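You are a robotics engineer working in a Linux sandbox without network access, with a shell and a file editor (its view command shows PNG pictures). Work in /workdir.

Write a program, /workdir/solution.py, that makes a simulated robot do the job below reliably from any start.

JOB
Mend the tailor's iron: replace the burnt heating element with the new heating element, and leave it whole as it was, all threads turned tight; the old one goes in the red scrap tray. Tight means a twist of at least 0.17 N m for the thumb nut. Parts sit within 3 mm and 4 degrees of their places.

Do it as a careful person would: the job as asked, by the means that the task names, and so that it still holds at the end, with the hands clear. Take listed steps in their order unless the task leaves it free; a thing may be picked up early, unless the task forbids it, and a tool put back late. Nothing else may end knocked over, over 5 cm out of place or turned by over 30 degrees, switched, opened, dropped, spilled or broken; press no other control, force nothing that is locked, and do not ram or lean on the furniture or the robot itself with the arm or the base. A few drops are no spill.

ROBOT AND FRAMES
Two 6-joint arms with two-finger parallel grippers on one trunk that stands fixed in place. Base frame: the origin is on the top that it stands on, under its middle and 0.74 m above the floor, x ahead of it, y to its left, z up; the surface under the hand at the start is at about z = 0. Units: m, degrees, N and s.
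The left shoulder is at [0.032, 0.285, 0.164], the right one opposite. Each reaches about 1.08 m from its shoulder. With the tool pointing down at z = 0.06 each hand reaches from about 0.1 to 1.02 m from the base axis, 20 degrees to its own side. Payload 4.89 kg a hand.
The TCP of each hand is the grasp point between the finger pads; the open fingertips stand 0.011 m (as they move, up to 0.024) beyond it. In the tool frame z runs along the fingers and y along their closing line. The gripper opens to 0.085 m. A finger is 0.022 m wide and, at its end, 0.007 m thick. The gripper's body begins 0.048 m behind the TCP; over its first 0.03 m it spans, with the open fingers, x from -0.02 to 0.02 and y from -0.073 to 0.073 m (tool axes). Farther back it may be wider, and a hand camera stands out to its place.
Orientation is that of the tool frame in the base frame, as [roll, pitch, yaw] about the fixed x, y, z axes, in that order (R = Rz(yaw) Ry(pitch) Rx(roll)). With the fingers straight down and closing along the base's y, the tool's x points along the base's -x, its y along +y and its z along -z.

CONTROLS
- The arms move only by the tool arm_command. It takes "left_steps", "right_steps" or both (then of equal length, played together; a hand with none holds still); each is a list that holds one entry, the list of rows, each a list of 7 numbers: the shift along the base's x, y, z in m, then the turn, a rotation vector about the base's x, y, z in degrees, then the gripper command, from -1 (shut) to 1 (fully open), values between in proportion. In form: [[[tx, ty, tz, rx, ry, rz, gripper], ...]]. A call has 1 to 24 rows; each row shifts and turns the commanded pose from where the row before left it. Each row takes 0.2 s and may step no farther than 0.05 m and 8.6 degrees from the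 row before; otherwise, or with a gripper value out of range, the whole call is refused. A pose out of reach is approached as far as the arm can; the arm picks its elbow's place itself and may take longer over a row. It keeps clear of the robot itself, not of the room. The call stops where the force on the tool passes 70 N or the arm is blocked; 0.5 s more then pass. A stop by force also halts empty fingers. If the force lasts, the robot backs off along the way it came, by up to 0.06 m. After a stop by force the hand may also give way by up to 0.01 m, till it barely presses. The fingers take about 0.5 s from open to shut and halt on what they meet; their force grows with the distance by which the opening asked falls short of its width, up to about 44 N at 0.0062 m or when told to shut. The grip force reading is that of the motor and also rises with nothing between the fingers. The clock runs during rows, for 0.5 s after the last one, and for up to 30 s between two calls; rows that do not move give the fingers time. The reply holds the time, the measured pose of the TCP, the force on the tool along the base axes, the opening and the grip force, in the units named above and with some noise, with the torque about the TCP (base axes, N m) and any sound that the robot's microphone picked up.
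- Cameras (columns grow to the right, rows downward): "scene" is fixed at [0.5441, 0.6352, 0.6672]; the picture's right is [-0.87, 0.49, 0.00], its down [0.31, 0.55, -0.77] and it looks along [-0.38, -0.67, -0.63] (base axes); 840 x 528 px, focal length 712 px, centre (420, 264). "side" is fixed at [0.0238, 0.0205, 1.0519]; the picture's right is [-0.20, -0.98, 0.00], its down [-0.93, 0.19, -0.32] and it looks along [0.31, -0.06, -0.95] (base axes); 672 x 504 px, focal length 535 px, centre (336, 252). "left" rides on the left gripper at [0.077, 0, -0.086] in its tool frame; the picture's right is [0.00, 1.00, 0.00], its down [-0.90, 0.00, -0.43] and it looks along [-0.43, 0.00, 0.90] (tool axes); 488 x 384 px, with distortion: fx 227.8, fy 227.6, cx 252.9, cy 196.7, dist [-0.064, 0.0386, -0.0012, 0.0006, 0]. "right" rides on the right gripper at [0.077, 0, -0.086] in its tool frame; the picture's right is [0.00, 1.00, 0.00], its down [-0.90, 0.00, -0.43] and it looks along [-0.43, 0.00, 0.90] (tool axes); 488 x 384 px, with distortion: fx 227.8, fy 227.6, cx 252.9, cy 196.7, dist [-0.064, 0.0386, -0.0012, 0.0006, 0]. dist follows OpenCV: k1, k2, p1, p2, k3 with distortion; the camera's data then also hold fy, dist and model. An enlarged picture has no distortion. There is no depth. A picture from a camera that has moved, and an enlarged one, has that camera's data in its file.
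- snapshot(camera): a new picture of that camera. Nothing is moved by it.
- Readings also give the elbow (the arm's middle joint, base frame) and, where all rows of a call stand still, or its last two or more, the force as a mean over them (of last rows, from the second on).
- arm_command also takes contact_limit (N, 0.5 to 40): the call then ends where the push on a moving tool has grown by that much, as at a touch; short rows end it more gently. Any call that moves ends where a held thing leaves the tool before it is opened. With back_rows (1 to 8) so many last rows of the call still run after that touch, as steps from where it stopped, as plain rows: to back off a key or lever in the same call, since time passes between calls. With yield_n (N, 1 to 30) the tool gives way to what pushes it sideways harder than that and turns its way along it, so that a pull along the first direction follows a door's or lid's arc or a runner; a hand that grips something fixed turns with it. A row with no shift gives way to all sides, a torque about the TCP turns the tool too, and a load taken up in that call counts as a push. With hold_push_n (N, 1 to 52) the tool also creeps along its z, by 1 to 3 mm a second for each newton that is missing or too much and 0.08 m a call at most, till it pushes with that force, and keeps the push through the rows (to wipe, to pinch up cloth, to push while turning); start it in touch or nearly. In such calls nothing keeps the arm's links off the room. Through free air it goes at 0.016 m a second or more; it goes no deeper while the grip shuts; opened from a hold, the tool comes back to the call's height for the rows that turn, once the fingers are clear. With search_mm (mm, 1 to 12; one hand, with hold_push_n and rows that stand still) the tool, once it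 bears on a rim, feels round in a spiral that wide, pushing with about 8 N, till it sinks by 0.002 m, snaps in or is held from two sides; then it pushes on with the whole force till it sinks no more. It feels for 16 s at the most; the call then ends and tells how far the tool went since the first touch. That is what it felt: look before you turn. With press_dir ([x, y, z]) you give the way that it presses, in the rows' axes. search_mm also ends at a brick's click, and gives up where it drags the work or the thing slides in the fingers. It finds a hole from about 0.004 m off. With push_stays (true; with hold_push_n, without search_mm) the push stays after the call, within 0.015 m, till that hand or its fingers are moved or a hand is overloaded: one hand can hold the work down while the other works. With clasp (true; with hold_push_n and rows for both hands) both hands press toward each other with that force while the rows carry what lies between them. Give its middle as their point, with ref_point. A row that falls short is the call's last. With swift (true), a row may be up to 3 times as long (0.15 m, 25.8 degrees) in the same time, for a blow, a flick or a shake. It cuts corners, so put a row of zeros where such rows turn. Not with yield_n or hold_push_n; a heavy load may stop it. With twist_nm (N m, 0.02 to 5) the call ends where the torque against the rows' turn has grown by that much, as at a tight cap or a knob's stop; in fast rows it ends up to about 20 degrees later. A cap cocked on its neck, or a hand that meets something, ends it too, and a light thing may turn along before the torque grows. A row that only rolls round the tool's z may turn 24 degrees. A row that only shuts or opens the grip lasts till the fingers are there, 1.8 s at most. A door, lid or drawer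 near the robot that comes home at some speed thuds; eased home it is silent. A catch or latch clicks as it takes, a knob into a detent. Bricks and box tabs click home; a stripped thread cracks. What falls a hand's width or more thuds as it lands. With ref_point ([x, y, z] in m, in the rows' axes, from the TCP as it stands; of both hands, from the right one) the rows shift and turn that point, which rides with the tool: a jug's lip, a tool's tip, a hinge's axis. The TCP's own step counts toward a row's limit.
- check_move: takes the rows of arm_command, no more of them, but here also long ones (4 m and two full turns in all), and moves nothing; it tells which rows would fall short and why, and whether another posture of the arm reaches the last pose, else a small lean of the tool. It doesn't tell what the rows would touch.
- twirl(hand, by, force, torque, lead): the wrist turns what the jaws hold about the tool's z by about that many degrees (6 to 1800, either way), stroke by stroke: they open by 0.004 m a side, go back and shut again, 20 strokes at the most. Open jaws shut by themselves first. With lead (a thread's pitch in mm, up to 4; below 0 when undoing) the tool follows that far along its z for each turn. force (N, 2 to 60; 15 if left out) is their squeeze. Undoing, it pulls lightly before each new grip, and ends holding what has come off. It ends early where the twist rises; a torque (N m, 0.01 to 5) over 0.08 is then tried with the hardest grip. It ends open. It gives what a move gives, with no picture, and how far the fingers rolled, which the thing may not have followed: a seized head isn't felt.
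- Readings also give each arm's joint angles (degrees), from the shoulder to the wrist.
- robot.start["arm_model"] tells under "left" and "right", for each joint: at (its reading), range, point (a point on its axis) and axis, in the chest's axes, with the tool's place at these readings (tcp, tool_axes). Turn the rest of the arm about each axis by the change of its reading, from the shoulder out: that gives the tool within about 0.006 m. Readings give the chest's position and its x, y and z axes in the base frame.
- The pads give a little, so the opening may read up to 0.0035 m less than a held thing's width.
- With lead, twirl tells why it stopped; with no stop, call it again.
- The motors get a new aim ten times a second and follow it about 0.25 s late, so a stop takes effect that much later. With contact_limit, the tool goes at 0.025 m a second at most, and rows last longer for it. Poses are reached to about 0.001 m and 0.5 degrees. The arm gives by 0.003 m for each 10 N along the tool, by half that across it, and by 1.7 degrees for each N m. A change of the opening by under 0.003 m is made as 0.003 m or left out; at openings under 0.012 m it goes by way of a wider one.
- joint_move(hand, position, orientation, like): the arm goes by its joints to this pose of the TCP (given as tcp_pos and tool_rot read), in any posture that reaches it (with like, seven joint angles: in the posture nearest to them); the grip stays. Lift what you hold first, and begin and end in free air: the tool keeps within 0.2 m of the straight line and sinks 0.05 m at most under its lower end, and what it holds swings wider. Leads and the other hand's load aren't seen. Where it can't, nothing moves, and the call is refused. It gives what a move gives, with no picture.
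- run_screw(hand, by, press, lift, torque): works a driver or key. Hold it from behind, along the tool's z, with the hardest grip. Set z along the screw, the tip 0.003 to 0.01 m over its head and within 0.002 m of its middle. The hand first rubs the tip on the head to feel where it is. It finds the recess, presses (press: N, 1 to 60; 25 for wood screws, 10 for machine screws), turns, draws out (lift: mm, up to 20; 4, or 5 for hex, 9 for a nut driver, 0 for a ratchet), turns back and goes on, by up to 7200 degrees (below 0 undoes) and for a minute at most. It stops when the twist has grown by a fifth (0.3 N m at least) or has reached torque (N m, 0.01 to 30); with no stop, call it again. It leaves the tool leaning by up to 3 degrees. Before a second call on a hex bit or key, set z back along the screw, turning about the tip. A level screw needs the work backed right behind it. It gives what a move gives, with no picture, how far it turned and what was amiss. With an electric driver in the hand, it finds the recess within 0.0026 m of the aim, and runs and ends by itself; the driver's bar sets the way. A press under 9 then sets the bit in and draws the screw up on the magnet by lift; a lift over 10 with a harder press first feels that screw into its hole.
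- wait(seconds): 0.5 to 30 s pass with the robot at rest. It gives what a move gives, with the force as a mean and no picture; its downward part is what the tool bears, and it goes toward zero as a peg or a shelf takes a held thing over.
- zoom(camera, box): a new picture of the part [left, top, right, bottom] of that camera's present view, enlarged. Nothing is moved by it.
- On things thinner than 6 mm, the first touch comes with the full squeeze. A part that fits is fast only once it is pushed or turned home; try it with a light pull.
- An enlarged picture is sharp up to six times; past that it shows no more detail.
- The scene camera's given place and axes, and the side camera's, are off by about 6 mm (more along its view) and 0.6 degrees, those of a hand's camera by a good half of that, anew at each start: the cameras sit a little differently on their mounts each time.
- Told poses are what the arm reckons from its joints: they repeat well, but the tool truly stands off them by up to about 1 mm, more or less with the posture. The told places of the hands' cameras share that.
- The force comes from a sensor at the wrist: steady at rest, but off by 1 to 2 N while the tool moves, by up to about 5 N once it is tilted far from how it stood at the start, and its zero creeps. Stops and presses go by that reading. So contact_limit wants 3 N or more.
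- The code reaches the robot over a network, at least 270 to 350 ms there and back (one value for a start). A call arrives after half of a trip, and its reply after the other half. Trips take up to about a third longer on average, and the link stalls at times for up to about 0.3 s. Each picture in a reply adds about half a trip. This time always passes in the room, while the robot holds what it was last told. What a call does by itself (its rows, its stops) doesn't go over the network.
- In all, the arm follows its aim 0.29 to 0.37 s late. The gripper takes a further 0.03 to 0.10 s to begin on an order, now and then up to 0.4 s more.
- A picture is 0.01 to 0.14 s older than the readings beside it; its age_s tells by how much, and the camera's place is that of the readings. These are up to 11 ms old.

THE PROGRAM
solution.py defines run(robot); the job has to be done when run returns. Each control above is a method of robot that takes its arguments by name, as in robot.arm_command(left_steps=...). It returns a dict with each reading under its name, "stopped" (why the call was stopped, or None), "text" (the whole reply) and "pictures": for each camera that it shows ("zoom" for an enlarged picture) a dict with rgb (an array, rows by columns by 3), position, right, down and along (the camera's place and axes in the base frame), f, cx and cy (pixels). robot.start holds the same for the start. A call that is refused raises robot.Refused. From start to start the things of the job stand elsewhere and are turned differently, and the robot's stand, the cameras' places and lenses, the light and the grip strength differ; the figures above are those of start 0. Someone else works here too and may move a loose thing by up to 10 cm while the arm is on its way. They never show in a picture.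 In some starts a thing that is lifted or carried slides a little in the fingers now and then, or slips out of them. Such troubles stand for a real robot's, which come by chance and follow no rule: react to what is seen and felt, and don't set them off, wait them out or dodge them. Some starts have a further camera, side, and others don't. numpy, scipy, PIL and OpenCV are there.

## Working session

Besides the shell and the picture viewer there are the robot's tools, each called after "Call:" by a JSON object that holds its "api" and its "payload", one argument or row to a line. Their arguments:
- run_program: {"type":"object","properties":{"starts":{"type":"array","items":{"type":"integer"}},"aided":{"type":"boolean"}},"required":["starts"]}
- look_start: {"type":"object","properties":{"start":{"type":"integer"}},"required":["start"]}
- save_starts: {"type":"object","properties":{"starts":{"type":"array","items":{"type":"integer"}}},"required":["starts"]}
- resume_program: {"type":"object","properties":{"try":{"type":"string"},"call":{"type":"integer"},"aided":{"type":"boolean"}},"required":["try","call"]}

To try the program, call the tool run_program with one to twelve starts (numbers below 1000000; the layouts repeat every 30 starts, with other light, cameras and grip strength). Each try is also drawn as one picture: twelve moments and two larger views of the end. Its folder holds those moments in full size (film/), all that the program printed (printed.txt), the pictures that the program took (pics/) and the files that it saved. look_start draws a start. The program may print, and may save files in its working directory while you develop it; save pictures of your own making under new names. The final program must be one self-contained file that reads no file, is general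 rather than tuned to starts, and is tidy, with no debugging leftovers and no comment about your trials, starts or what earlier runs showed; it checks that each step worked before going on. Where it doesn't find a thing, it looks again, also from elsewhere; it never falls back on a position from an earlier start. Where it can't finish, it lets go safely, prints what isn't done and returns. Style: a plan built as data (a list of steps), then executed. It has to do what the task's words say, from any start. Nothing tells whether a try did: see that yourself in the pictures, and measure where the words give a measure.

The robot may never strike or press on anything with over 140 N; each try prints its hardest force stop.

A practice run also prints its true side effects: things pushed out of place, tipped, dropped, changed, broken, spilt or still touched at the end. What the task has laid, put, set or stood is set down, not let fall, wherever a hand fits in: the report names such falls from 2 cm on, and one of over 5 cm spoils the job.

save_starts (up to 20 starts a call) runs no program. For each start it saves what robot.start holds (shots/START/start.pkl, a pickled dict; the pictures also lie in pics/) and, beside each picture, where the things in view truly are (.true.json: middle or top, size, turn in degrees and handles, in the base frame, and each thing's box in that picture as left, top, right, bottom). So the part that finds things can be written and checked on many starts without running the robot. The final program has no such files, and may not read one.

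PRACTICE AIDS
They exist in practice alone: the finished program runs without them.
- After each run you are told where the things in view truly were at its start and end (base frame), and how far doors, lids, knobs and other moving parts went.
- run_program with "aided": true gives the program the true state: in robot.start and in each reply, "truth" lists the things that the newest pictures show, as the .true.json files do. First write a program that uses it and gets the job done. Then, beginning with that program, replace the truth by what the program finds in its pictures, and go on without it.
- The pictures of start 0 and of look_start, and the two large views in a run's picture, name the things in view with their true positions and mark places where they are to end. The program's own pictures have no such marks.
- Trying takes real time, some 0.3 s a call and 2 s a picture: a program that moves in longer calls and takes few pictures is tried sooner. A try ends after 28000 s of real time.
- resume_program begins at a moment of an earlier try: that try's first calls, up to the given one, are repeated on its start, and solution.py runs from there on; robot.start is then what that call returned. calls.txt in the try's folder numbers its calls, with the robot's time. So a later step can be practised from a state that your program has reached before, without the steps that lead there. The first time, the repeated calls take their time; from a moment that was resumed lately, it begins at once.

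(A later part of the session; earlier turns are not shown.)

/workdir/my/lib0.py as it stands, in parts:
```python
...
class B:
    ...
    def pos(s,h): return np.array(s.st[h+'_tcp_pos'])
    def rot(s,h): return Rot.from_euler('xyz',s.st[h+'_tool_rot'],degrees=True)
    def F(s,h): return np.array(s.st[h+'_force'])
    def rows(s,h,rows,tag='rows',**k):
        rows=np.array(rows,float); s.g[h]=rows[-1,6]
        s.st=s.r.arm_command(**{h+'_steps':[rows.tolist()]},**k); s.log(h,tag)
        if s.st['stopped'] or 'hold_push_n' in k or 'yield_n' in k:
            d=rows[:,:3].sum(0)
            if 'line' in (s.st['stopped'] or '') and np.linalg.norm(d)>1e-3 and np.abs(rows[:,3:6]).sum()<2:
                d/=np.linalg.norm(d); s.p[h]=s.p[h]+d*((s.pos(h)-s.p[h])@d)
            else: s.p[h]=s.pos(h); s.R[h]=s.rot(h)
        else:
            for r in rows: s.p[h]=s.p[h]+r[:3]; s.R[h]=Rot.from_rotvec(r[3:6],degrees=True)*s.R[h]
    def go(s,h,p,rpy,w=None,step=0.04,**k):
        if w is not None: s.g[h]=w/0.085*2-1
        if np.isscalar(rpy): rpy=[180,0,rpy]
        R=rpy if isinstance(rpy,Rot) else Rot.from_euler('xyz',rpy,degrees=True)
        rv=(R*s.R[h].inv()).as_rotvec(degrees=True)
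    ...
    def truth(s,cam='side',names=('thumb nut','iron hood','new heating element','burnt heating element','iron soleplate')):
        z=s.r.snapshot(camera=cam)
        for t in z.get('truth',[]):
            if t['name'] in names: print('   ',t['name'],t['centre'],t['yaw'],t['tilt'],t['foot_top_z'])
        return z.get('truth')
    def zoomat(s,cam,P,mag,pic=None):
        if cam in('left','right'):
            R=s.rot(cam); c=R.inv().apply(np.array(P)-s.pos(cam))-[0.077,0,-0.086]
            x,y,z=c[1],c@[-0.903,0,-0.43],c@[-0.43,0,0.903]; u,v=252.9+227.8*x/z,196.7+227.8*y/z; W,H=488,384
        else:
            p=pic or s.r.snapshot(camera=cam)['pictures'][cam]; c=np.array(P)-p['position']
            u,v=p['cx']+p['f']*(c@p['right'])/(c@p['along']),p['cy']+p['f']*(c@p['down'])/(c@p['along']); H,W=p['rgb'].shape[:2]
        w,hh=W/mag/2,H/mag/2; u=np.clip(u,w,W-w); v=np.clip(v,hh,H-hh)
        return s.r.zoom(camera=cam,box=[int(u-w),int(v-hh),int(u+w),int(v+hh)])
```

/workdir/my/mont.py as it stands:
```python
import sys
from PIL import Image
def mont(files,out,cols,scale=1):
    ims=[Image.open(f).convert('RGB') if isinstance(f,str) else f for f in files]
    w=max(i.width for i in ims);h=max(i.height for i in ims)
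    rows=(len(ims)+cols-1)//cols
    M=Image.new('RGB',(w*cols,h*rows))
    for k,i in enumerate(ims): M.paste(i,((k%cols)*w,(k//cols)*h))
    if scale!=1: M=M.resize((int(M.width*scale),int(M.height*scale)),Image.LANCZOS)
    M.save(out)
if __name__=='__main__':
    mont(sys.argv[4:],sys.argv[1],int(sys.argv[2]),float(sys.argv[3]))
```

Call:
{"api": "resume_program", "payload": {
  "try": "007_start0",
  "call": 83,
  "aided": true
}}

```text
start 0: the program crashed; ended at 422 s after 80 calls; force stops 0; side effects: none; picture: runs/010_start0/film.png
truly, at the start (base frame, m): new heating element middle [0.265, -0.315, 0.024], turned -99.0 degrees; iron hood middle [0.24, -0.026, 0.076], turned -90.0 degrees; thumb nut middle [0.24, 0.076, 0.071], turned -90.0 degrees; thumb nut middle [0.24, -0.112, 0.071], turned -90.0 degrees; red scrap tray inside top [0.305, 0.245, 0.004], turned -90.0 degrees; leaflet middle [0.531, -0.128, 0.133], turned -90.0 degrees; scrap tray middle [0.305, 0.245, 0.014], turned -90.0 degrees
truly, at the end (base frame, m): new heating element middle [0.265, -0.315, 0.024], turned -99.0 degrees; iron hood middle [0.541, 0.354, 0.05], turned -90.0 degrees; thumb nut middle [0.36, 0.039, 0.009], turned 142.0 degrees; thumb nut middle [0.359, -0.061, 0.009], turned 146.0 degrees; burnt heating element middle [0.239, -0.034, 0.038], turned -91.0 degrees; red scrap tray inside top [0.305, 0.245, 0.004], turned -90.0 degrees; iron soleplate middle [0.24, -0.036, 0.043], turned -91.0 degrees; element rest middle [0.28, -0.29, 0.007], turned -90.0 degrees; scrap tray middle [0.305, 0.245, 0.014], turned -90.0 degrees; leaflet middle [0.531, -0.128, 0.133], turned -90.0 degrees
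 turned by [0.0, 15.0, 0.0] degrees about the base axes)'}
left [0.245, -0.414, 0.04] 90 {'stopped': None, 'text': 'left hand would fall short: row 1, 2 (row 1: the arm would meet the other arm; short by 0.218 m and 29.0 degrees; no clear posture reaches the last pose from here; it does with the tool turned by [-30.0, 0.0, 0.0] degrees about the base axes)', 'left hand would fall short': 'row 1, 2 (row 1: the arm would meet the other arm; short by 0.218 m and 29.0 degrees; no clear posture reaches the last pose from here; it does with the tool turned by [-30.0, 0.0, 0.0] degrees about the base axes)'}
left [0.174, -0.266, 0.04] 90 {'stopped': None, 'text': 'left hand would fall short: row 1, 2 (row 1: the arm would meet the other arm; short by 0.029 m and 4.0 degrees; no clear posture reaches the last pose from here)', 'left hand would fall short': 'row 1, 2 (row 1: the arm would meet the other arm; short by 0.029 m and 4.0 degrees; no clear posture reaches the last pose from here)'}
go l 354.8 [541.2, 361.2, 92.6] [179.9, 0.3, 90.0] F [-1.2, 0.4, -2.0] T [-0.22, -0.09, -0.08] w 0.0277 43.4 stopped in row 7 (left hand): touch; online 
go l 408.2 [245.6, -22.8, 114.8] [-178.8, -0.9, 175.7] F [-0.4, 0.0, 0.1] T [0.01, -0.04, 0.0] w 0.0551 0.1  
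go l 413.9 [246.2, -23.6, 50.5] [-178.7, -1.0, 175.7] F [-0.9, -0.2, 1.0] T [0.03, -0.09, 0.02] w 0.0551 0.1 stopped in row 24 (left hand): touch; online 
rel l 415.1 [246.2, -23.1, 53.9] [-178.6, -1.0, 175.7] F [-0.1, 0.3, -0.1] T [-0.03, -0.02, 0.0] w 0.0551 0.0  
grip l 417.0 [246.4, -20.6, 53.6] [-179.4, -1.2, 176.3] F [1.5, 9.4, 0.7] T [0.16, -0.06, 0.26] w 0.0367 43.9  
rel l 419.5 [246.5, -20.8, 71.1] [-179.7, -1.2, 176.9] F [1.5, 8.0, -5.1] T [0.37, -0.12, 0.61] w 0.0364 43.3  
rel l 421.5 [245.8, -23.6, 93.5] [-178.9, -1.3, 175.7] F [-0.6, 0.1, 0.1] T [-0.03, -0.07, 0.0] w 0.0 35.6 stopped in row 5 (left hand): the held thing left the tool; the commanded pose is now the measured one 
Traceback (most recent call last):
  File "solution.py", line 110, in run
    for i in range(3): b.rel(h,[0,0,0.02],n=5); ok(b)
                                                ~~^^^
  File "solution.py", line 60, in ok
    def ok(b): assert not b.st['stopped']
                      ^^^^^^^^^^^^^^^^^^^
AssertionError
```

```bash
cd /workdir; d=$(ls -d runs/* | tail -1); mkdir -p data/g0; cp $d/pics/*zoom.* data/g0/; head -12 $d/printed.txt | cut -c1-600; ls $d/pics/*zoom.png | xargs -n1 basename | tr '\n' ' '
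```

```text
right [0.22000000000000003, -0.3, 0.04] 180 {'stopped': None, 'text': "right hand would fall short: row 2 (row 2: the arm would meet the robot's body; short by 0.1 m and 0.0 degrees; no clear posture reaches the last pose from here; it does with the tool turned by [-15.0, 0.0, 0.0] degrees about the base axes)", 'right hand would fall short': "row 2 (row 2: the arm would meet the robot's body; short by 0.1 m and 0.0 degrees; no clear posture reaches the last pose from here; it does with the tool turned by [-15.0, 0.0, 0.0] degrees about the base axes)"}
right [0.204, -0.312, 0.04] 180 {'stopped': None, 'text': "right hand would fall short: row 2 (row 2: the arm would meet the robot's body; short by 0.117 m and 0.0 degrees; no clear posture reaches the last pose from here; it does with the tool turned by [-30.0, 0.0, 0.0] degrees about the base axes)", 'right hand would fall short': "row 2 (row 2: the arm would meet the robot's body; short by 0.117 m and 0.0 degrees; no clear posture reaches the last pose from here; it does with the tool turned by [-30.0, 0.0, 0.0] degrees about the base axes)"}
right [0.188, -0.32399999999999995, 0.04] 180 {'stopped': None, 'text': "right hand would fall short: row 1, 2 (row 1: the arm would meet the robot's body; short by 0.008 m and 0.0 degrees; no clear posture reaches the last pose from here; it does with the tool turned by [-30.0, 0.0, 0.0] degrees about the base axes)", 'right hand would fall short': "row 1, 2 (row 1: the arm would meet the robot's body; short by 0.008 m and 0.0 degrees; no clear posture reaches the last pose from here; it does with the tool turned by [-30.0, 0.0, 0.0] degrees about the base axes)"}
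right [0.22000000000000003, -0.3, 0.04] 250 {'stopped': None, 'text': "right hand would fall short: row 2 (row 2: the arm would meet the robot's body; short by 0.131 m and 0.0 degrees; no clear posture reaches the last pose from here; it does with the tool turned by [-5.0, -14.0, 0.0] degrees about the base axes)", 'right hand would fall short': "row 2 (row 2: the arm would meet the robot's body; short by 0.131 m and 0.0 degrees; no clear posture reaches the last pose from here; it does with the tool turned by [-5.0, -14.0, 0.0] degrees about the base axes)"}
left [0.204, -0.3, 0.04] 90 {'stopped': None, 'text': 'left hand would fall short: row 1, 2 (row 1: the arm would meet the other arm; short by 0.076 m and 12.0 degrees; no clear posture reaches the last pose from here; it does with the tool turned by [0.0, 15.0, 0.0] degrees about the base axes)', 'left hand would fall short': 'row 1, 2 (row 1: the arm would meet the other arm; short by 0.076 m and 12.0 degrees; no clear posture reaches the last pose from here; it does with the tool turned by [0.0, 15.0, 0.0] degrees about the base axes)'}
left [0.245, -0.414, 0.04] 90 {'stopped': None, 'text': 'left hand would fall short: row 1, 2 (row 1: the arm would meet the other arm; short by 0.218 m and 29.0 degrees; no clear posture reaches the last pose from here; it does with the tool turned by [-30.0, 0.0, 0.0] degrees about the base axes)', 'left hand would fall short': 'row 1, 2 (row 1: the arm would meet the other arm; short by 0.218 m and 29.0 degrees; no clear posture reaches the last pose from here; it does with the tool turned by [-30.0, 0.0, 0.0] degrees about the base axes)'}
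left [0.174, -0.266, 0.04] 90 {'stopped': None, 'text': 'left hand would fall short: row 1, 2 (row 1: the arm would meet the other arm; short by 0.029 m and 4.0 degrees; no clear posture reaches the last pose from here)', 'left hand would fall short': 'row 1, 2 (row 1: the arm would meet the other arm; short by 0.029 m and 4.0 degrees; no clear posture reaches the last pose from here)'}
go l 354.8 [541.2, 361.2, 92.6] [179.9, 0.3, 90.0] F [-1.2, 0.4, -2.0] T [-0.22, -0.09, -0.08] w 0.0277 43.4 stopped in row 7 (left hand): touch; online 
go l 408.2 [245.6, -22.8, 114.8] [-178.8, -0.9, 175.7] F [-0.4, 0.0, 0.1] T [0.01, -0.04, 0.0] w 0.0551 0.1  
go l 413.9 [246.2, -23.6, 50.5] [-178.7, -1.0, 175.7] F [-0.9, -0.2, 1.0] T [0.03, -0.09, 0.02] w 0.0551 0.1 stopped in row 24 (left hand): touch; online 
rel l 415.1 [246.2, -23.1, 53.9] [-178.6, -1.0, 175.7] F [-0.1, 0.3, -0.1] T [-0.03, -0.02, 0.0] w 0.0551 0.0  
grip l 417.0 [246.4, -20.6, 53.6] [-179.4, -1.2, 176.3] F [1.5, 9.4, 0.7] T [0.16, -0.06, 0.26] w 0.0367 43.9  
124_zoom.png 126_zoom.png 128_zoom.png 130_zoom.png 132_zoom.png 135_zoom.png 137_zoom.png 139_zoom.png 141_zoom.png 143_zoom.png 145_zoom.png 152_zoom.png 161_zoom.png 163_zoom.png 165_zoom.png 170_zoom.png 172_zoom.png 174_zoom.png 176_zoom.png 178_zoom.png 180_zoom.png 182_zoom.png 185_zoom.png 187_zoom.png 189_zoom.png 191_zoom.png 196_zoom.png 
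```

```bash
cd /workdir
python3 - <<'E'
s=open('/workdir/my/lib0.py').read()
s=s.replace("""s.R[h]=Rot.from_rotvec(r[3:6],degrees=True)*s.R[h]
""","""s.R[h]=Rot.from_rotvec(r[3:6],degrees=True)*s.R[h]
            if (np.linalg.norm(s.p[h]-s.pos(h))>0.002 or (s.R[h]*s.rot(h).inv()).magnitude()>0.02) and np.linalg.norm(s.F(h))<3:
                print('MISMATCH',np.round(s.p[h],4),s.pos(h),np.degrees((s.R[h]*s.rot(h).inv()).magnitude()),{k:v for k,v in s.st.items() if k not in s.r.start and 'allow' not in k})
                s.p[h]=s.pos(h); s.R[h]=s.rot(h)
""")
open('/workdir/my/lib0.py','w').write(s)
E
cat > my/e.py <<'E'
def view(b,h,P,yaw,height,mag,back=0.0,tilt=0):
    R=Rot.from_euler('xyz',[180,0,yaw],degrees=True)*Rot.from_euler('y',tilt,degrees=True)
    cam=np.array(P)+[0,0,height]+back*np.array([np.cos(np.radians(yaw)),np.sin(np.radians(yaw)),0])
    b.go(h,cam-R.apply([0.077,0,-0.086]),R); assert not b.st['stopped']
    if mag: b.zoomat(h,P,mag)
def run(robot):
    b=B(robot); h='right'; b.quiet=True
    T={t['name']:t for t in robot.start['truth']}
    S=np.array(T['iron hood']['centre'])+[0,0,-0.02]; E=np.array(T['new heating element']['centre'])
    json.dump(robot.start['truth'],open('truth.json','w'))
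    b.go(h,[0.33,-0.3,0.38],180,w=0.085)
    robot.zoom(camera=h,box=[0,0,488,384])
    def chk(h,p,yaw,tilt):
        R=Rot.from_euler('xyz',[180,0,yaw],degrees=True)*Rot.from_euler('y',tilt,degrees=True)
        rv=(R*b.R[h].inv()).as_rotvec(degrees=True)
        up=np.array([p[0],p[1],0.25])
        r=robot.check_move(**{h+'_steps':[[list(up-b.p[h])+list(rv)+[0.3],list(np.array(p)-up)+[0,0,0,0.3]]]})
        t=r['text']; return t[t.find('short by')+9:][:5] if 'short' in t else 'ok'
    if abs(E[1]+0.315)<0.001 and abs(E[0]-0.265)<0.001:
      for yaw in(180,225,135,270,90):
        for tilt in(0,-10,-20,-30):
            print(yaw,tilt,[(r,chk('right',[0.06+r,-0.42,0.04],yaw,tilt)) for r in(0.14,0.17,0.2,0.23,0.26,0.29)])
    h='left'
    b.go(h,[0.30,0.15,0.38],180,w=0.085)
    robot.zoom(camera=h,box=[0,0,488,384])
    for yaw,back,tilt in((180,0.04,10),(90,0.1,-10),(0,0.04,10),(90,0.0,20)): view(b,h,S,yaw,0.27,1.4,back,tilt)
    for y in(0.102,-0.086): view(b,h,[S[0],S[1]+y,0.08],90,0.14,6)
    view(b,h,S+[0.065,0.271,-0.04],90,0.28,1.5,0.02,10)
    b.go(h,[0.42,0.35,0.3],180)
    h='right'
    for yaw,back,tilt in((180,0.04,10),(270,0.1,-10),(360,0.04,10),(270,0.0,20)): view(b,h,S,yaw,0.27,1.4,back,tilt)
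    b.go(h,[0.34,-0.2,0.25],200)
    for yaw,back in((180,0.0),(230,0.05)): view(b,h,E,yaw,0.27,1.8,back,0)
    if abs(E[1]+0.315)<0.001 and abs(E[0]-0.265)<0.001:
        for yaw,back in((280,0.0),(330,0.12),(250,0.05),(180,-0.02)): view(b,h,E,yaw,0.25,1.8,back,0)
        for d in(-0.07,0,0.07): b.zoomat(h,E+[0.16*d,d,0],4)
    b.truth(names=['new heating element'])
E
cat my/lib0.py my/e.py > solution.py
```

```text
(no output)
```

Call:
{"api": "run_program", "payload": {
  "starts": [0,2,6,7,16,21,23,28],
  "aided": true
}}

```text
start 0: the program ran to its end; ended at 120 s after 164 calls; force stops 0; side effects: none; picture: runs/011_start0/film.png
truly, at the start (base frame, m): new heating element middle [0.265, -0.315, 0.024], turned -99.0 degrees; iron hood middle [0.24, -0.026, 0.076], turned -90.0 degrees; thumb nut middle [0.24, 0.076, 0.071], turned -90.0 degrees; thumb nut middle [0.24, -0.112, 0.071], turned -90.0 degrees; red scrap tray inside top [0.305, 0.245, 0.004], turned -90.0 degrees; leaflet middle [0.531, -0.128, 0.133], turned -90.0 degrees; scrap tray middle [0.305, 0.245, 0.014], turned -90.0 degrees
truly, at the end (base frame, m): new heating element middle [0.265, -0.315, 0.024], turned -99.0 degrees; iron hood middle [0.24, -0.026, 0.076], turned -90.0 degrees; thumb nut middle [0.24, 0.076, 0.071], turned -90.0 degrees; thumb nut middle [0.24, -0.112, 0.071], turned -90.0 degrees; red scrap tray inside top [0.305, 0.245, 0.004], turned -90.0 degrees; element rest middle [0.28, -0.29, 0.007], turned -90.0 degrees; leaflet middle [0.531, -0.128, 0.133], turned -90.0 degrees; scrap tray middle [0.305, 0.245, 0.014], turned -90.0 degrees; iron soleplate middle [0.24, -0.035, 0.043], turned -90.0 degrees; valve weight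 middle [0.295, 0.57, 0.027], turned -90.0 degrees; handwheel middle [0.215, 0.57, 0.022], turned -90.0 degrees; fittings board middle [0.255, 0.605, 0.009], turned -90.0 degrees
180 0 [(0.14, '0.059'), (0.17, '0.034'), (0.2, '0.21 '), (0.23, '0.009'), (0.26, 'ok'), (0.29, 'ok')]
180 -10 [(0.14, '0.081'), (0.17, '0.061'), (0.2, '0.04 '), (0.23, '0.017'), (0.26, '0.037'), (0.29, '0.005')]
180 -20 [(0.14, '0.096'), (0.17, '0.079'), (0.2, '0.062'), (0.23, '0.045'), (0.26, '0.026'), (0.29, '0.066')]
180 -30 [(0.14, '0.108'), (0.17, '0.093'), (0.2, '0.077'), (0.23, '0.064'), (0.26, '0.05 '), (0.29, '0.033')]
225 0 [(0.14, '0.059'), (0.17, '0.034'), (0.2, '0.211'), (0.23, '0.009'), (0.26, 'ok'), (0.29, 'ok')]
225 -10 [(0.14, '0.09 '), (0.17, '0.071'), (0.2, '0.049'), (0.23, '0.185'), (0.26, '0.012'), (0.29, 'ok')]
225 -20 [(0.14, '0.11 '), (0.17, '0.093'), (0.2, '0.077'), (0.23, '0.058'), (0.26, '0.104'), (0.29, '0.012')]
225 -30 [(0.14, '0.124'), (0.17, '0.109'), (0.2, '0.095'), (0.23, '0.081'), (0.26, '0.064'), (0.29, '0.034')]
135 0 [(0.14, '0.059'), (0.17, '0.034'), (0.2, '0.205'), (0.23, '0.009'), (0.26, 'ok'), (0.29, 'ok')]
135 -10 [(0.14, '0.059'), (0.17, '0.035'), (0.2, '0.008'), (0.23, '0.075'), (0.26, '0.026'), (0.29, 'ok')]
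135 -20 [(0.14, '0.057'), (0.17, '0.031'), (0.2, '0.148'), (0.23, '0.102'), (0.26, '0.07 '), (0.29, '0.041')]
135 -30 [(0.14, '0.058'), (0.17, '0.027'), (0.2, '0.164'), (0.23, '0.118'), (0.26, '0.108'), (0.29, '0.085')]
270 0 [(0.14, '0.058'), (0.17, '0.034'), (0.2, '0.211'), (0.23, '0.009'), (0.26, 'ok'), (0.29, 'ok')]
270 -10 [(0.14, '0.087'), (0.17, '0.062'), (0.2, '0.165'), (0.23, 'ok'), (0.26, 'ok'), (0.29, 'ok')]
270 -20 [(0.14, '0.107'), (0.17, '0.082'), (0.2, '0.188'), (0.23, 'ok'), (0.26, 'ok'), (0.29, 'ok')]
270 -30 [(0.14, '0.122'), (0.17, '0.019'), (0.2, '0.197'), (0.23, '0.146'), (0.26, 'ok'), (0.29, 'ok')]
90 0 [(0.14, '0.058'), (0.17, '0.034'), (0.2, '0.209'), (0.23, '0.009'), (0.26, 'ok'), (0.29, 'ok')]
90 -10 [(0.14, '0.024'), (0.17, '0.097'), (0.2, '0.041'), (0.23, '0.016'), (0.26, 'ok'), (0.29, 'ok')]
90 -20 [(0.14, '0.172'), (0.17, '0.062'), (0.2, '0.045'), (0.23, '0.017'), (0.26, 'ok'), (0.29, 'ok')]
90 -30 [(0.14, '0.163'), (0.17, '0.063'), (0.2, '0.041'), (0.23, '0.007'), (0.26, 'ok'), (0.29, 'ok')]
    new heating element [0.265, -0.315, 0.024] -99.0 4 [0.007, 0.04]

start 2: the program ran to its end; ended at 53 s after 33 calls; force stops 0; side effects: none; picture: runs/011_start2/film.png
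truly, at the start (base frame, m): new heating element middle [0.204, -0.3, 0.022], turned -178.0 degrees; iron hood middle [0.29, -0.076, 0.076], turned -90.0 degrees; thumb nut middle [0.29, 0.026, 0.071], turned -90.0 degrees; thumb nut middle [0.29, -0.162, 0.071], turned -90.0 degrees; red scrap tray inside top [0.355, 0.195, 0.004], turned -90.0 degrees; leaflet middle [0.589, -0.227, 0.133], turned -89.0 degrees; scrap tray middle [0.355, 0.195, 0.014], turned -90.0 degrees; element rest middle [0.33, -0.34, 0.007], turned -90.0 degrees
truly, at the end (base frame, m): new heating element middle [0.204, -0.3, 0.022], turned -178.0 degrees; iron hood middle [0.29, -0.076, 0.076], turned -90.0 degrees; thumb nut middle [0.29, 0.026, 0.071], turned -90.0 degrees; thumb nut middle [0.29, -0.162, 0.071], turned -90.0 degrees; red scrap tray inside top [0.355, 0.195, 0.004], turned -90.0 degrees; element rest middle [0.33, -0.34, 0.007], turned -90.0 degrees; iron soleplate middle [0.29, -0.085, 0.043], turned -90.0 degrees; valve weight middle [0.345, 0.52, 0.027], turned -90.0 degrees; scrap tray middle [0.355, 0.195, 0.014], turned -90.0 degrees; fittings board middle [0.305, 0.555, 0.009], turned -90.0 degrees; leaflet middle [0.589, -0.227, 0.133], turned -89.0 degrees
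MISMATCH [ 0.29   -0.1189  0.2189] [ 0.2902 -0.1176  0.219 ] 4.275437018214437 {'left hand out of reach, approached as far as the arm can': 'row 12 (row 12: the arm would meet the other arm; short by 0.002 m and 4.0 degrees)'}
MISMATCH [ 0.29  -0.239  0.134] [ 0.2895 -0.2003  0.1339] 0.09999999999999999 {'left hand out of reach, approached as far as the arm can': 'row 5 (row 5: the arm would meet the other arm; short by 0.038 m and 0.0 degrees)'}
    new heating element [0.204, -0.3, 0.022] -178.0 4 [0.0, 0.043]

start 6: the program ran to its end; ended at 56 s after 33 calls; force stops 0; side effects: none; picture: runs/011_start6/film.png
truly, at the start (base frame, m): new heating element middle [0.348, -0.447, 0.02], turned -49.0 degrees; iron hood middle [0.29, -0.076, 0.076], turned -90.0 degrees; thumb nut middle [0.29, 0.026, 0.071], turned -90.0 degrees; thumb nut middle [0.29, -0.162, 0.071], turned -90.0 degrees; red scrap tray inside top [0.355, 0.195, 0.004], turned -90.0 degrees; leaflet middle [0.597, -0.129, 0.133], turned -92.0 degrees; element rest middle [0.33, -0.34, 0.007], turned -90.0 degrees; iron soleplate middle [0.29, -0.085, 0.043], turned -90.0 degrees; scrap tray middle [0.355, 0.195, 0.014], turned -90.0 degrees
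truly, at the end (base frame, m): new heating element middle [0.348, -0.447, 0.02], turned -49.0 degrees; iron hood middle [0.29, -0.076, 0.076], turned -90.0 degrees; thumb nut middle [0.29, 0.026, 0.071], turned -90.0 degrees; thumb nut middle [0.29, -0.162, 0.071], turned -90.0 degrees; red scrap tray inside top [0.355, 0.195, 0.004], turned -90.0 degrees; element rest middle [0.33, -0.34, 0.007], turned -90.0 degrees; valve weight middle [0.345, 0.52, 0.027], turned -90.0 degrees; scrap tray middle [0.355, 0.195, 0.014], turned -90.0 degrees; handwheel middle [0.265, 0.52, 0.022], turned -90.0 degrees; safety valve middle [0.345, 0.59, 0.031], turned -90.0 degrees; fittings board middle [0.305, 0.555, 0.009], turned -90.0 degrees; leaflet middle [0.597, -0.129, 0.133], turned -92.0 degrees; steam cock middle [0.265, 0.584, 0.034], turned -90.0 degrees; iron soleplate middle [0.29, -0.085, 0.043], turned -90.0 degrees
MISMATCH [ 0.29   -0.1189  0.2189] [ 0.2899 -0.1179  0.2188] 3.8164832268924713 {'left hand out of reach, approached as far as the arm can': 'row 12 (row 12: the arm would meet the other arm; short by 0.002 m and 4.0 degrees)'}
MISMATCH [ 0.29  -0.239  0.134] [ 0.2898 -0.1982  0.1342] 0.44721341386099567 {'left hand out of reach, approached as far as the arm can': 'row 5 (row 5: the arm would meet the other arm; short by 0.038 m and 0.0 degrees)'}
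    new heating element [0.348, -0.447, 0.02] -49.0 5 [-0.003, 0.043]

start 7: the program ran to its end; ended at 55 s after 33 calls; force stops 0; side effects: none; picture: runs/011_start7/film.png
truly, at the start (base frame, m): new heating element middle [0.276, -0.298, 0.025], turned 144.0 degrees; iron hood middle [0.29, 0.024, 0.076], turned -90.0 degrees; thumb nut middle [0.29, 0.126, 0.071], turned -90.0 degrees; thumb nut middle [0.29, -0.062, 0.071], turned -90.0 degrees; red scrap tray inside top [0.355, 0.295, 0.004], turned -90.0 degrees; scrap tray middle [0.355, 0.295, 0.014], turned -90.0 degrees; leaflet middle [0.605, -0.015, 0.133], turned -92.0 degrees; element rest middle [0.33, -0.24, 0.007], turned -90.0 degrees; iron soleplate middle [0.29, 0.015, 0.043], turned -90.0 degrees
truly, at the end (base frame, m): new heating element middle [0.276, -0.298, 0.025], turned 144.0 degrees; iron hood middle [0.29, 0.024, 0.076], turned -90.0 degrees; thumb nut middle [0.29, 0.126, 0.071], turned -90.0 degrees; thumb nut middle [0.29, -0.062, 0.071], turned -90.0 degrees; red scrap tray inside top [0.355, 0.295, 0.004], turned -90.0 degrees; element rest middle [0.33, -0.24, 0.007], turned -90.0 degrees; scrap tray middle [0.355, 0.295, 0.014], turned -90.0 degrees; iron soleplate middle [0.29, 0.015, 0.043], turned -90.0 degrees; valve weight middle [0.345, 0.62, 0.027], turned -90.0 degrees; handwheel middle [0.265, 0.62, 0.022], turned -90.0 degrees; leaflet middle [0.605, -0.015, 0.133], turned -92.0 degrees; fittings board middle [0.305, 0.655, 0.009], turned -90.0 degrees; safety valve middle [0.345, 0.69, 0.031], turned -90.0 degrees
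    new heating element [0.276, -0.298, 0.025] 144.0 6 [0.0, 0.051]

start 16: the program ran to its end; ended at 57 s after 33 calls; force stops 0; side effects: none; picture: runs/011_start16/film.png
truly, at the start (base frame, m): new heating element middle [0.373, -0.307, 0.022], turned -175.0 degrees; iron hood middle [0.29, 0.024, 0.076], turned -90.0 degrees; thumb nut middle [0.29, 0.126, 0.071], turned -90.0 degrees; thumb nut middle [0.29, -0.062, 0.071], turned -90.0 degrees; red scrap tray inside top [0.355, 0.295, 0.004], turned -90.0 degrees; leaflet middle [0.614, -0.01, 0.133], turned -90.0 degrees; scrap tray middle [0.355, 0.295, 0.014], turned -90.0 degrees; element rest middle [0.33, -0.239, 0.007], turned -90.0 degrees
truly, at the end (base frame, m): new heating element middle [0.373, -0.307, 0.022], turned -175.0 degrees; iron hood middle [0.29, 0.024, 0.076], turned -90.0 degrees; thumb nut middle [0.29, 0.126, 0.071], turned -90.0 degrees; thumb nut middle [0.29, -0.062, 0.071], turned -90.0 degrees; red scrap tray inside top [0.355, 0.295, 0.004], turned -90.0 degrees; element rest middle [0.33, -0.239, 0.007], turned -90.0 degrees; scrap tray middle [0.355, 0.295, 0.014], turned -90.0 degrees; leaflet middle [0.614, -0.01, 0.133], turned -90.0 degrees; iron soleplate middle [0.29, 0.015, 0.043], turned -90.0 degrees; valve weight middle [0.345, 0.62, 0.027], turned -90.0 degrees; handwheel middle [0.265, 0.62, 0.022], turned -90.0 degrees; fittings board middle [0.305, 0.655, 0.009], turned -90.0 degrees
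    new heating element [0.373, -0.307, 0.022] -175.0 12 [-0.002, 0.045]

start 21: the program ran to its end; ended at 58 s after 33 calls; force stops 0; side effects: none; picture: runs/011_start21/film.png
truly, at the start (base frame, m): new heating element middle [0.174, -0.266, 0.023], turned 174.0 degrees; iron hood middle [0.24, 0.024, 0.076], turned -90.0 degrees; thumb nut middle [0.24, 0.126, 0.071], turned -90.0 degrees; thumb nut middle [0.24, -0.062, 0.071], turned -90.0 degrees; red scrap tray inside top [0.305, 0.295, 0.004], turned -90.0 degrees; leaflet middle [0.521, -0.029, 0.133], turned -100.0 degrees; scrap tray middle [0.305, 0.295, 0.014], turned -90.0 degrees; element rest middle [0.28, -0.24, 0.007], turned -90.0 degrees
truly, at the end (base frame, m): new heating element middle [0.174, -0.266, 0.023], turned 174.0 degrees; iron hood middle [0.24, 0.024, 0.076], turned -90.0 degrees; thumb nut middle [0.24, 0.126, 0.071], turned -90.0 degrees; thumb nut middle [0.24, -0.062, 0.071], turned -90.0 degrees; red scrap tray inside top [0.305, 0.295, 0.004], turned -90.0 degrees; element rest middle [0.28, -0.24, 0.007], turned -90.0 degrees; scrap tray middle [0.305, 0.295, 0.014], turned -90.0 degrees; iron soleplate middle [0.24, 0.015, 0.043], turned -90.0 degrees; valve weight middle [0.295, 0.62, 0.027], turned -90.0 degrees; leaflet middle [0.521, -0.029, 0.133], turned -100.0 degrees
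MISMATCH [0.305  0.2541 0.1979] [0.306  0.2524 0.1976] 0.16292396363459136 {}
    new heating element [0.174, -0.266, 0.023] 174.0 5 [0.0, 0.046]

start 23: the program ran to its end; ended at 55 s after 33 calls; force stops 0; side effects: none; picture: runs/011_start23/film.png
truly, at the start (base frame, m): new heating element middle [0.237, -0.212, 0.026], turned -5.0 degrees; iron hood middle [0.24, 0.024, 0.076], turned -90.0 degrees; thumb nut middle [0.24, 0.126, 0.071], turned -90.0 degrees; thumb nut middle [0.24, -0.062, 0.071], turned -90.0 degrees; red scrap tray inside top [0.305, 0.295, 0.004], turned -90.0 degrees; leaflet middle [0.515, -0.107, 0.133], turned -89.0 degrees; scrap tray middle [0.305, 0.295, 0.014], turned -90.0 degrees; element rest middle [0.28, -0.24, 0.007], turned -90.0 degrees
truly, at the end (base frame, m): new heating element middle [0.237, -0.212, 0.026], turned -5.0 degrees; iron hood middle [0.24, 0.024, 0.076], turned -90.0 degrees; thumb nut middle [0.24, 0.126, 0.071], turned -90.0 degrees; thumb nut middle [0.24, -0.062, 0.071], turned -90.0 degrees; red scrap tray inside top [0.305, 0.295, 0.004], turned -90.0 degrees; element rest middle [0.28, -0.24, 0.007], turned -90.0 degrees; leaflet middle [0.515, -0.107, 0.133], turned -89.0 degrees; iron soleplate middle [0.24, 0.015, 0.043], turned -90.0 degrees; scrap tray middle [0.305, 0.295, 0.014], turned -90.0 degrees; valve weight middle [0.295, 0.62, 0.027], turned -90.0 degrees; handwheel middle [0.215, 0.62, 0.022], turned -90.0 degrees
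    new heating element [0.237, -0.212, 0.026] -5.0 0 [0.014, 0.039]

start 28: the program ran to its end; ended at 38 s after 33 calls; force stops 0; side effects: none; picture: runs/011_start28/film.png
truly, at the start (base frame, m): new heating element middle [0.245, -0.414, 0.022], turned -88.0 degrees; iron hood middle [0.29, -0.126, 0.076], turned -90.0 degrees; thumb nut middle [0.29, -0.024, 0.071], turned -90.0 degrees; thumb nut middle [0.29, -0.212, 0.071], turned -90.0 degrees; red scrap tray inside top [0.355, 0.145, 0.004], turned -90.0 degrees; leaflet middle [0.551, -0.223, 0.133], turned -91.0 degrees; element rest middle [0.331, -0.39, 0.007], turned -90.0 degrees; scrap tray middle [0.355, 0.145, 0.014], turned -90.0 degrees; iron soleplate middle [0.29, -0.135, 0.043], turned -90.0 degrees
truly, at the end (base frame, m): new heating element middle [0.245, -0.414, 0.022], turned -88.0 degrees; iron hood middle [0.29, -0.126, 0.076], turned -90.0 degrees; thumb nut middle [0.29, -0.024, 0.071], turned -90.0 degrees; thumb nut middle [0.29, -0.212, 0.071], turned -90.0 degrees; red scrap tray inside top [0.355, 0.145, 0.004], turned -90.0 degrees; iron soleplate middle [0.29, -0.135, 0.043], turned -90.0 degrees; leaflet middle [0.551, -0.223, 0.133], turned -91.0 degrees; element rest middle [0.331, -0.39, 0.007], turned -90.0 degrees; scrap tray middle [0.355, 0.145, 0.014], turned -90.0 degrees

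MISMATCH [ 0.29  -0.101  0.134] [ 0.2872 -0.16    0.2169] 22.266314430679675 {'left hand out of reach, approached as far as the arm can': 'row 1 (row 1: the arm would meet the other arm; short by 0.031 m and 7.0 degrees)'}
MISMATCH [ 0.29  -0.289  0.134] [ 0.2872 -0.16    0.2168] 22.26631443067969 {'left hand out of reach, approached as far as the arm can': 'row 1 (row 1: the arm would meet the other arm; short by 0.038 m and 6.0 degrees)'}
MISMATCH [0.355  0.1041 0.1979] [ 0.2872 -0.16    0.2168] 15.399632720187412 {'left hand out of reach, approached as far as the arm can': 'row 1 (row 1: the arm would meet the other arm; short by 0.039 m and 2.0 degrees)'}
MISMATCH [0.42 0.35 0.3 ] [ 0.2872 -0.16    0.2168] 104.37632067828163 {'left hand out of reach, approached as far as the arm can': 'row 1 (row 1: the arm would meet the other arm; short by 0.038 m and 7.0 degrees)'}
MISMATCH [ 0.3109 -0.126   0.2279] [ 0.3301 -0.2976  0.3775] 10.000000000000002 {'right hand out of reach, approached as far as the arm can': 'row 1 (row 1: the arm would meet the other arm; short by 0.035 m and 2.0 degrees)'}
MISMATCH [ 0.29   -0.1352  0.2547] [ 0.33   -0.2975  0.3776] 90.4352300024699 {'right hand out of reach, approached as far as the arm can': 'row 1 (row 1: the arm would meet the other arm; short by 0.017 m and 8.0 degrees)'}
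MISMATCH [ 0.2691 -0.126   0.2279] [ 0.33   -0.2975  0.3776] 179.99999999999994 {'right hand out of reach, approached as far as the arm can': 'row 1 (row 1: the arm would meet the other arm; short by 0.01 m and 8.0 degrees)'}
MISMATCH [ 0.29   -0.0831  0.2189] [ 0.33   -0.2975  0.3776] 91.7279410723505 {'right hand out of reach, approached as far as the arm can': 'row 1 (row 1: the arm would meet the other arm; short by 0.022 m and 8.0 degrees)'}
MISMATCH [ 0.34 -0.2   0.25] [ 0.33   -0.2975  0.3776] 20.000000000000007 {'right hand out of reach, approached as far as the arm can': 'row 1 (row 1: the arm would meet the other arm; short by 0.032 m and 4.0 degrees)'}
MISMATCH [ 0.322 -0.414  0.206] [ 0.33   -0.2975  0.3776] 0.0 {'right hand out of reach, approached as far as the arm can': 'row 1 (row 1: the arm would meet the other arm; short by 0.035 m and 0.0 degrees)'}
MISMATCH [ 0.2624 -0.3933  0.206 ] [ 0.33   -0.2975  0.3776] 50.0 {'right hand out of reach, approached as far as the arm can': 'row 1 (row 1: the arm would meet the other arm; short by 0.03 m and 7.0 degrees)'}
    new heating element [0.245, -0.414, 0.022] -88.0 12 [0.0, 0.045]
```

```bash
cd /workdir; for d in $(ls -d runs/* | tail -8); do n=data/v$(basename $d | cut -d_ -f2 | sed s/start//); mkdir -p $n; cp $d/pics/*zoom.* $d/truth.json $n/; done; ls data/v0 | tr '\n' ' '; head -20 $(ls -d runs/*start0 | tail -1)/printed.txt
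```

```text
002_zoom.json 002_zoom.png 134_zoom.json 134_zoom.png 136_zoom.json 136_zoom.png 139_zoom.json 139_zoom.png 141_zoom.json 141_zoom.png 144_zoom.json 144_zoom.png 146_zoom.json 146_zoom.png 148_zoom.json 148_zoom.png 151_zoom.json 151_zoom.png 155_zoom.json 155_zoom.png 158_zoom.json 158_zoom.png 160_zoom.json 160_zoom.png 163_zoom.json 163_zoom.png 167_zoom.json 167_zoom.png 169_zoom.json 169_zoom.png 172_zoom.json 172_zoom.png 174_zoom.json 174_zoom.png 177_zoom.json 177_zoom.png 179_zoom.json 179_zoom.png 180_zoom.json 180_zoom.png 181_zoom.json 181_zoom.png 182_zoom.json 182_zoom.png truth.json 180 0 [(0.14, '0.059'), (0.17, '0.034'), (0.2, '0.21 '), (0.23, '0.009'), (0.26, 'ok'), (0.29, 'ok')]
180 -10 [(0.14, '0.081'), (0.17, '0.061'), (0.2, '0.04 '), (0.23, '0.017'), (0.26, '0.037'), (0.29, '0.005')]
180 -20 [(0.14, '0.096'), (0.17, '0.079'), (0.2, '0.062'), (0.23, '0.045'), (0.26, '0.026'), (0.29, '0.066')]
180 -30 [(0.14, '0.108'), (0.17, '0.093'), (0.2, '0.077'), (0.23, '0.064'), (0.26, '0.05 '), (0.29, '0.033')]
225 0 [(0.14, '0.059'), (0.17, '0.034'), (0.2, '0.211'), (0.23, '0.009'), (0.26, 'ok'), (0.29, 'ok')]
225 -10 [(0.14, '0.09 '), (0.17, '0.071'), (0.2, '0.049'), (0.23, '0.185'), (0.26, '0.012'), (0.29, 'ok')]
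225 -20 [(0.14, '0.11 '), (0.17, '0.093'), (0.2, '0.077'), (0.23, '0.058'), (0.26, '0.104'), (0.29, '0.012')]
225 -30 [(0.14, '0.124'), (0.17, '0.109'), (0.2, '0.095'), (0.23, '0.081'), (0.26, '0.064'), (0.29, '0.034')]
135 0 [(0.14, '0.059'), (0.17, '0.034'), (0.2, '0.205'), (0.23, '0.009'), (0.26, 'ok'), (0.29, 'ok')]
135 -10 [(0.14, '0.059'), (0.17, '0.035'), (0.2, '0.008'), (0.23, '0.075'), (0.26, '0.026'), (0.29, 'ok')]
135 -20 [(0.14, '0.057'), (0.17, '0.031'), (0.2, '0.148'), (0.23, '0.102'), (0.26, '0.07 '), (0.29, '0.041')]
135 -30 [(0.14, '0.058'), (0.17, '0.027'), (0.2, '0.164'), (0.23, '0.118'), (0.26, '0.108'), (0.29, '0.085')]
270 0 [(0.14, '0.058'), (0.17, '0.034'), (0.2, '0.211'), (0.23, '0.009'), (0.26, 'ok'), (0.29, 'ok')]
270 -10 [(0.14, '0.087'), (0.17, '0.062'), (0.2, '0.165'), (0.23, 'ok'), (0.26, 'ok'), (0.29, 'ok')]
270 -20 [(0.14, '0.107'), (0.17, '0.082'), (0.2, '0.188'), (0.23, 'ok'), (0.26, 'ok'), (0.29, 'ok')]
270 -30 [(0.14, '0.122'), (0.17, '0.019'), (0.2, '0.197'), (0.23, '0.146'), (0.26, 'ok'), (0.29, 'ok')]
90 0 [(0.14, '0.058'), (0.17, '0.034'), (0.2, '0.209'), (0.23, '0.009'), (0.26, 'ok'), (0.29, 'ok')]
90 -10 [(0.14, '0.024'), (0.17, '0.097'), (0.2, '0.041'), (0.23, '0.016'), (0.26, 'ok'), (0.29, 'ok')]
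90 -20 [(0.14, '0.172'), (0.17, '0.062'), (0.2, '0.045'), (0.23, '0.017'), (0.26, 'ok'), (0.29, 'ok')]
90 -30 [(0.14, '0.163'), (0.17, '0.063'), (0.2, '0.041'), (0.23, '0.007'), (0.26, 'ok'), (0.29, 'ok')]
```

```bash
cd /workdir
cat > my/vt.py <<'E'
import numpy as np, cv2, json, glob
from PIL import Image
def load(f):
    f=f.replace('.png','').replace('.json','')
    p=json.load(open(f+'.json')); p['rgb']=np.array(Image.open(f+'.png').convert('RGB'))
    for k in('position','right','down','along'): p[k]=np.array(p[k])
    return p
def proj(p,P):
    d=np.asarray(P)-p['position']
    return np.stack([p['cx']+p['f']*(d@p['right'])/(d@p['along'])-.5,p['cy']+p['f']*(d@p['down'])/(d@p['along'])-.5],-1)
def rect(p,x0,x1,y0,y1,z,res,grid=None):
    X,Y=np.meshgrid(np.arange(x1,x0,-res),np.arange(y1,y0,-res),indexing='ij')
    uv=proj(p,np.stack([X,Y,0*X+z],-1)).astype(np.float32)
    im=cv2.remap(p['rgb'],uv[...,0],uv[...,1],cv2.INTER_LINEAR)
    if grid:
        for x in np.arange(np.ceil(x0/grid)*grid,x1,grid):
            r=int((x1-x)/res); im[r,::3]=(255,255,0); cv2.putText(im,f'{x:.2f}',(0,r-2),0,0.4,(255,255,0))
        for y in np.arange(np.ceil(y0/grid)*grid,y1,grid):
            c=min(int((y1-y)/res),im.shape[1]-1); im[::3,c]=(255,255,0); cv2.putText(im,f'{y:.2f}',(c+2,10),0,0.4,(255,255,0))
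    return im
E
cd my; python3 - <<'E'
from vt import *
from mont import mont
ims=[Image.fromarray(rect(load(f'../shots/{s}/pics/000_side'),-0.2,0.85,-0.85,0.8,0,0.0018,0.1)) for s in(3,19)]
mont(ims,'a.png',2)
import glob
fs=[]
for s in(2,21,16,7): fs+=sorted(glob.glob(f'../data/v{s}/*.png'))[:2]+sorted(glob.glob(f'../data/v{s}/*.png'))[2:8:2]+sorted(glob.glob(f'../data/v{s}/*.png'))[-1:]
mont(fs,'b.png',6,0.62)
E
```

```text
(no output)
```

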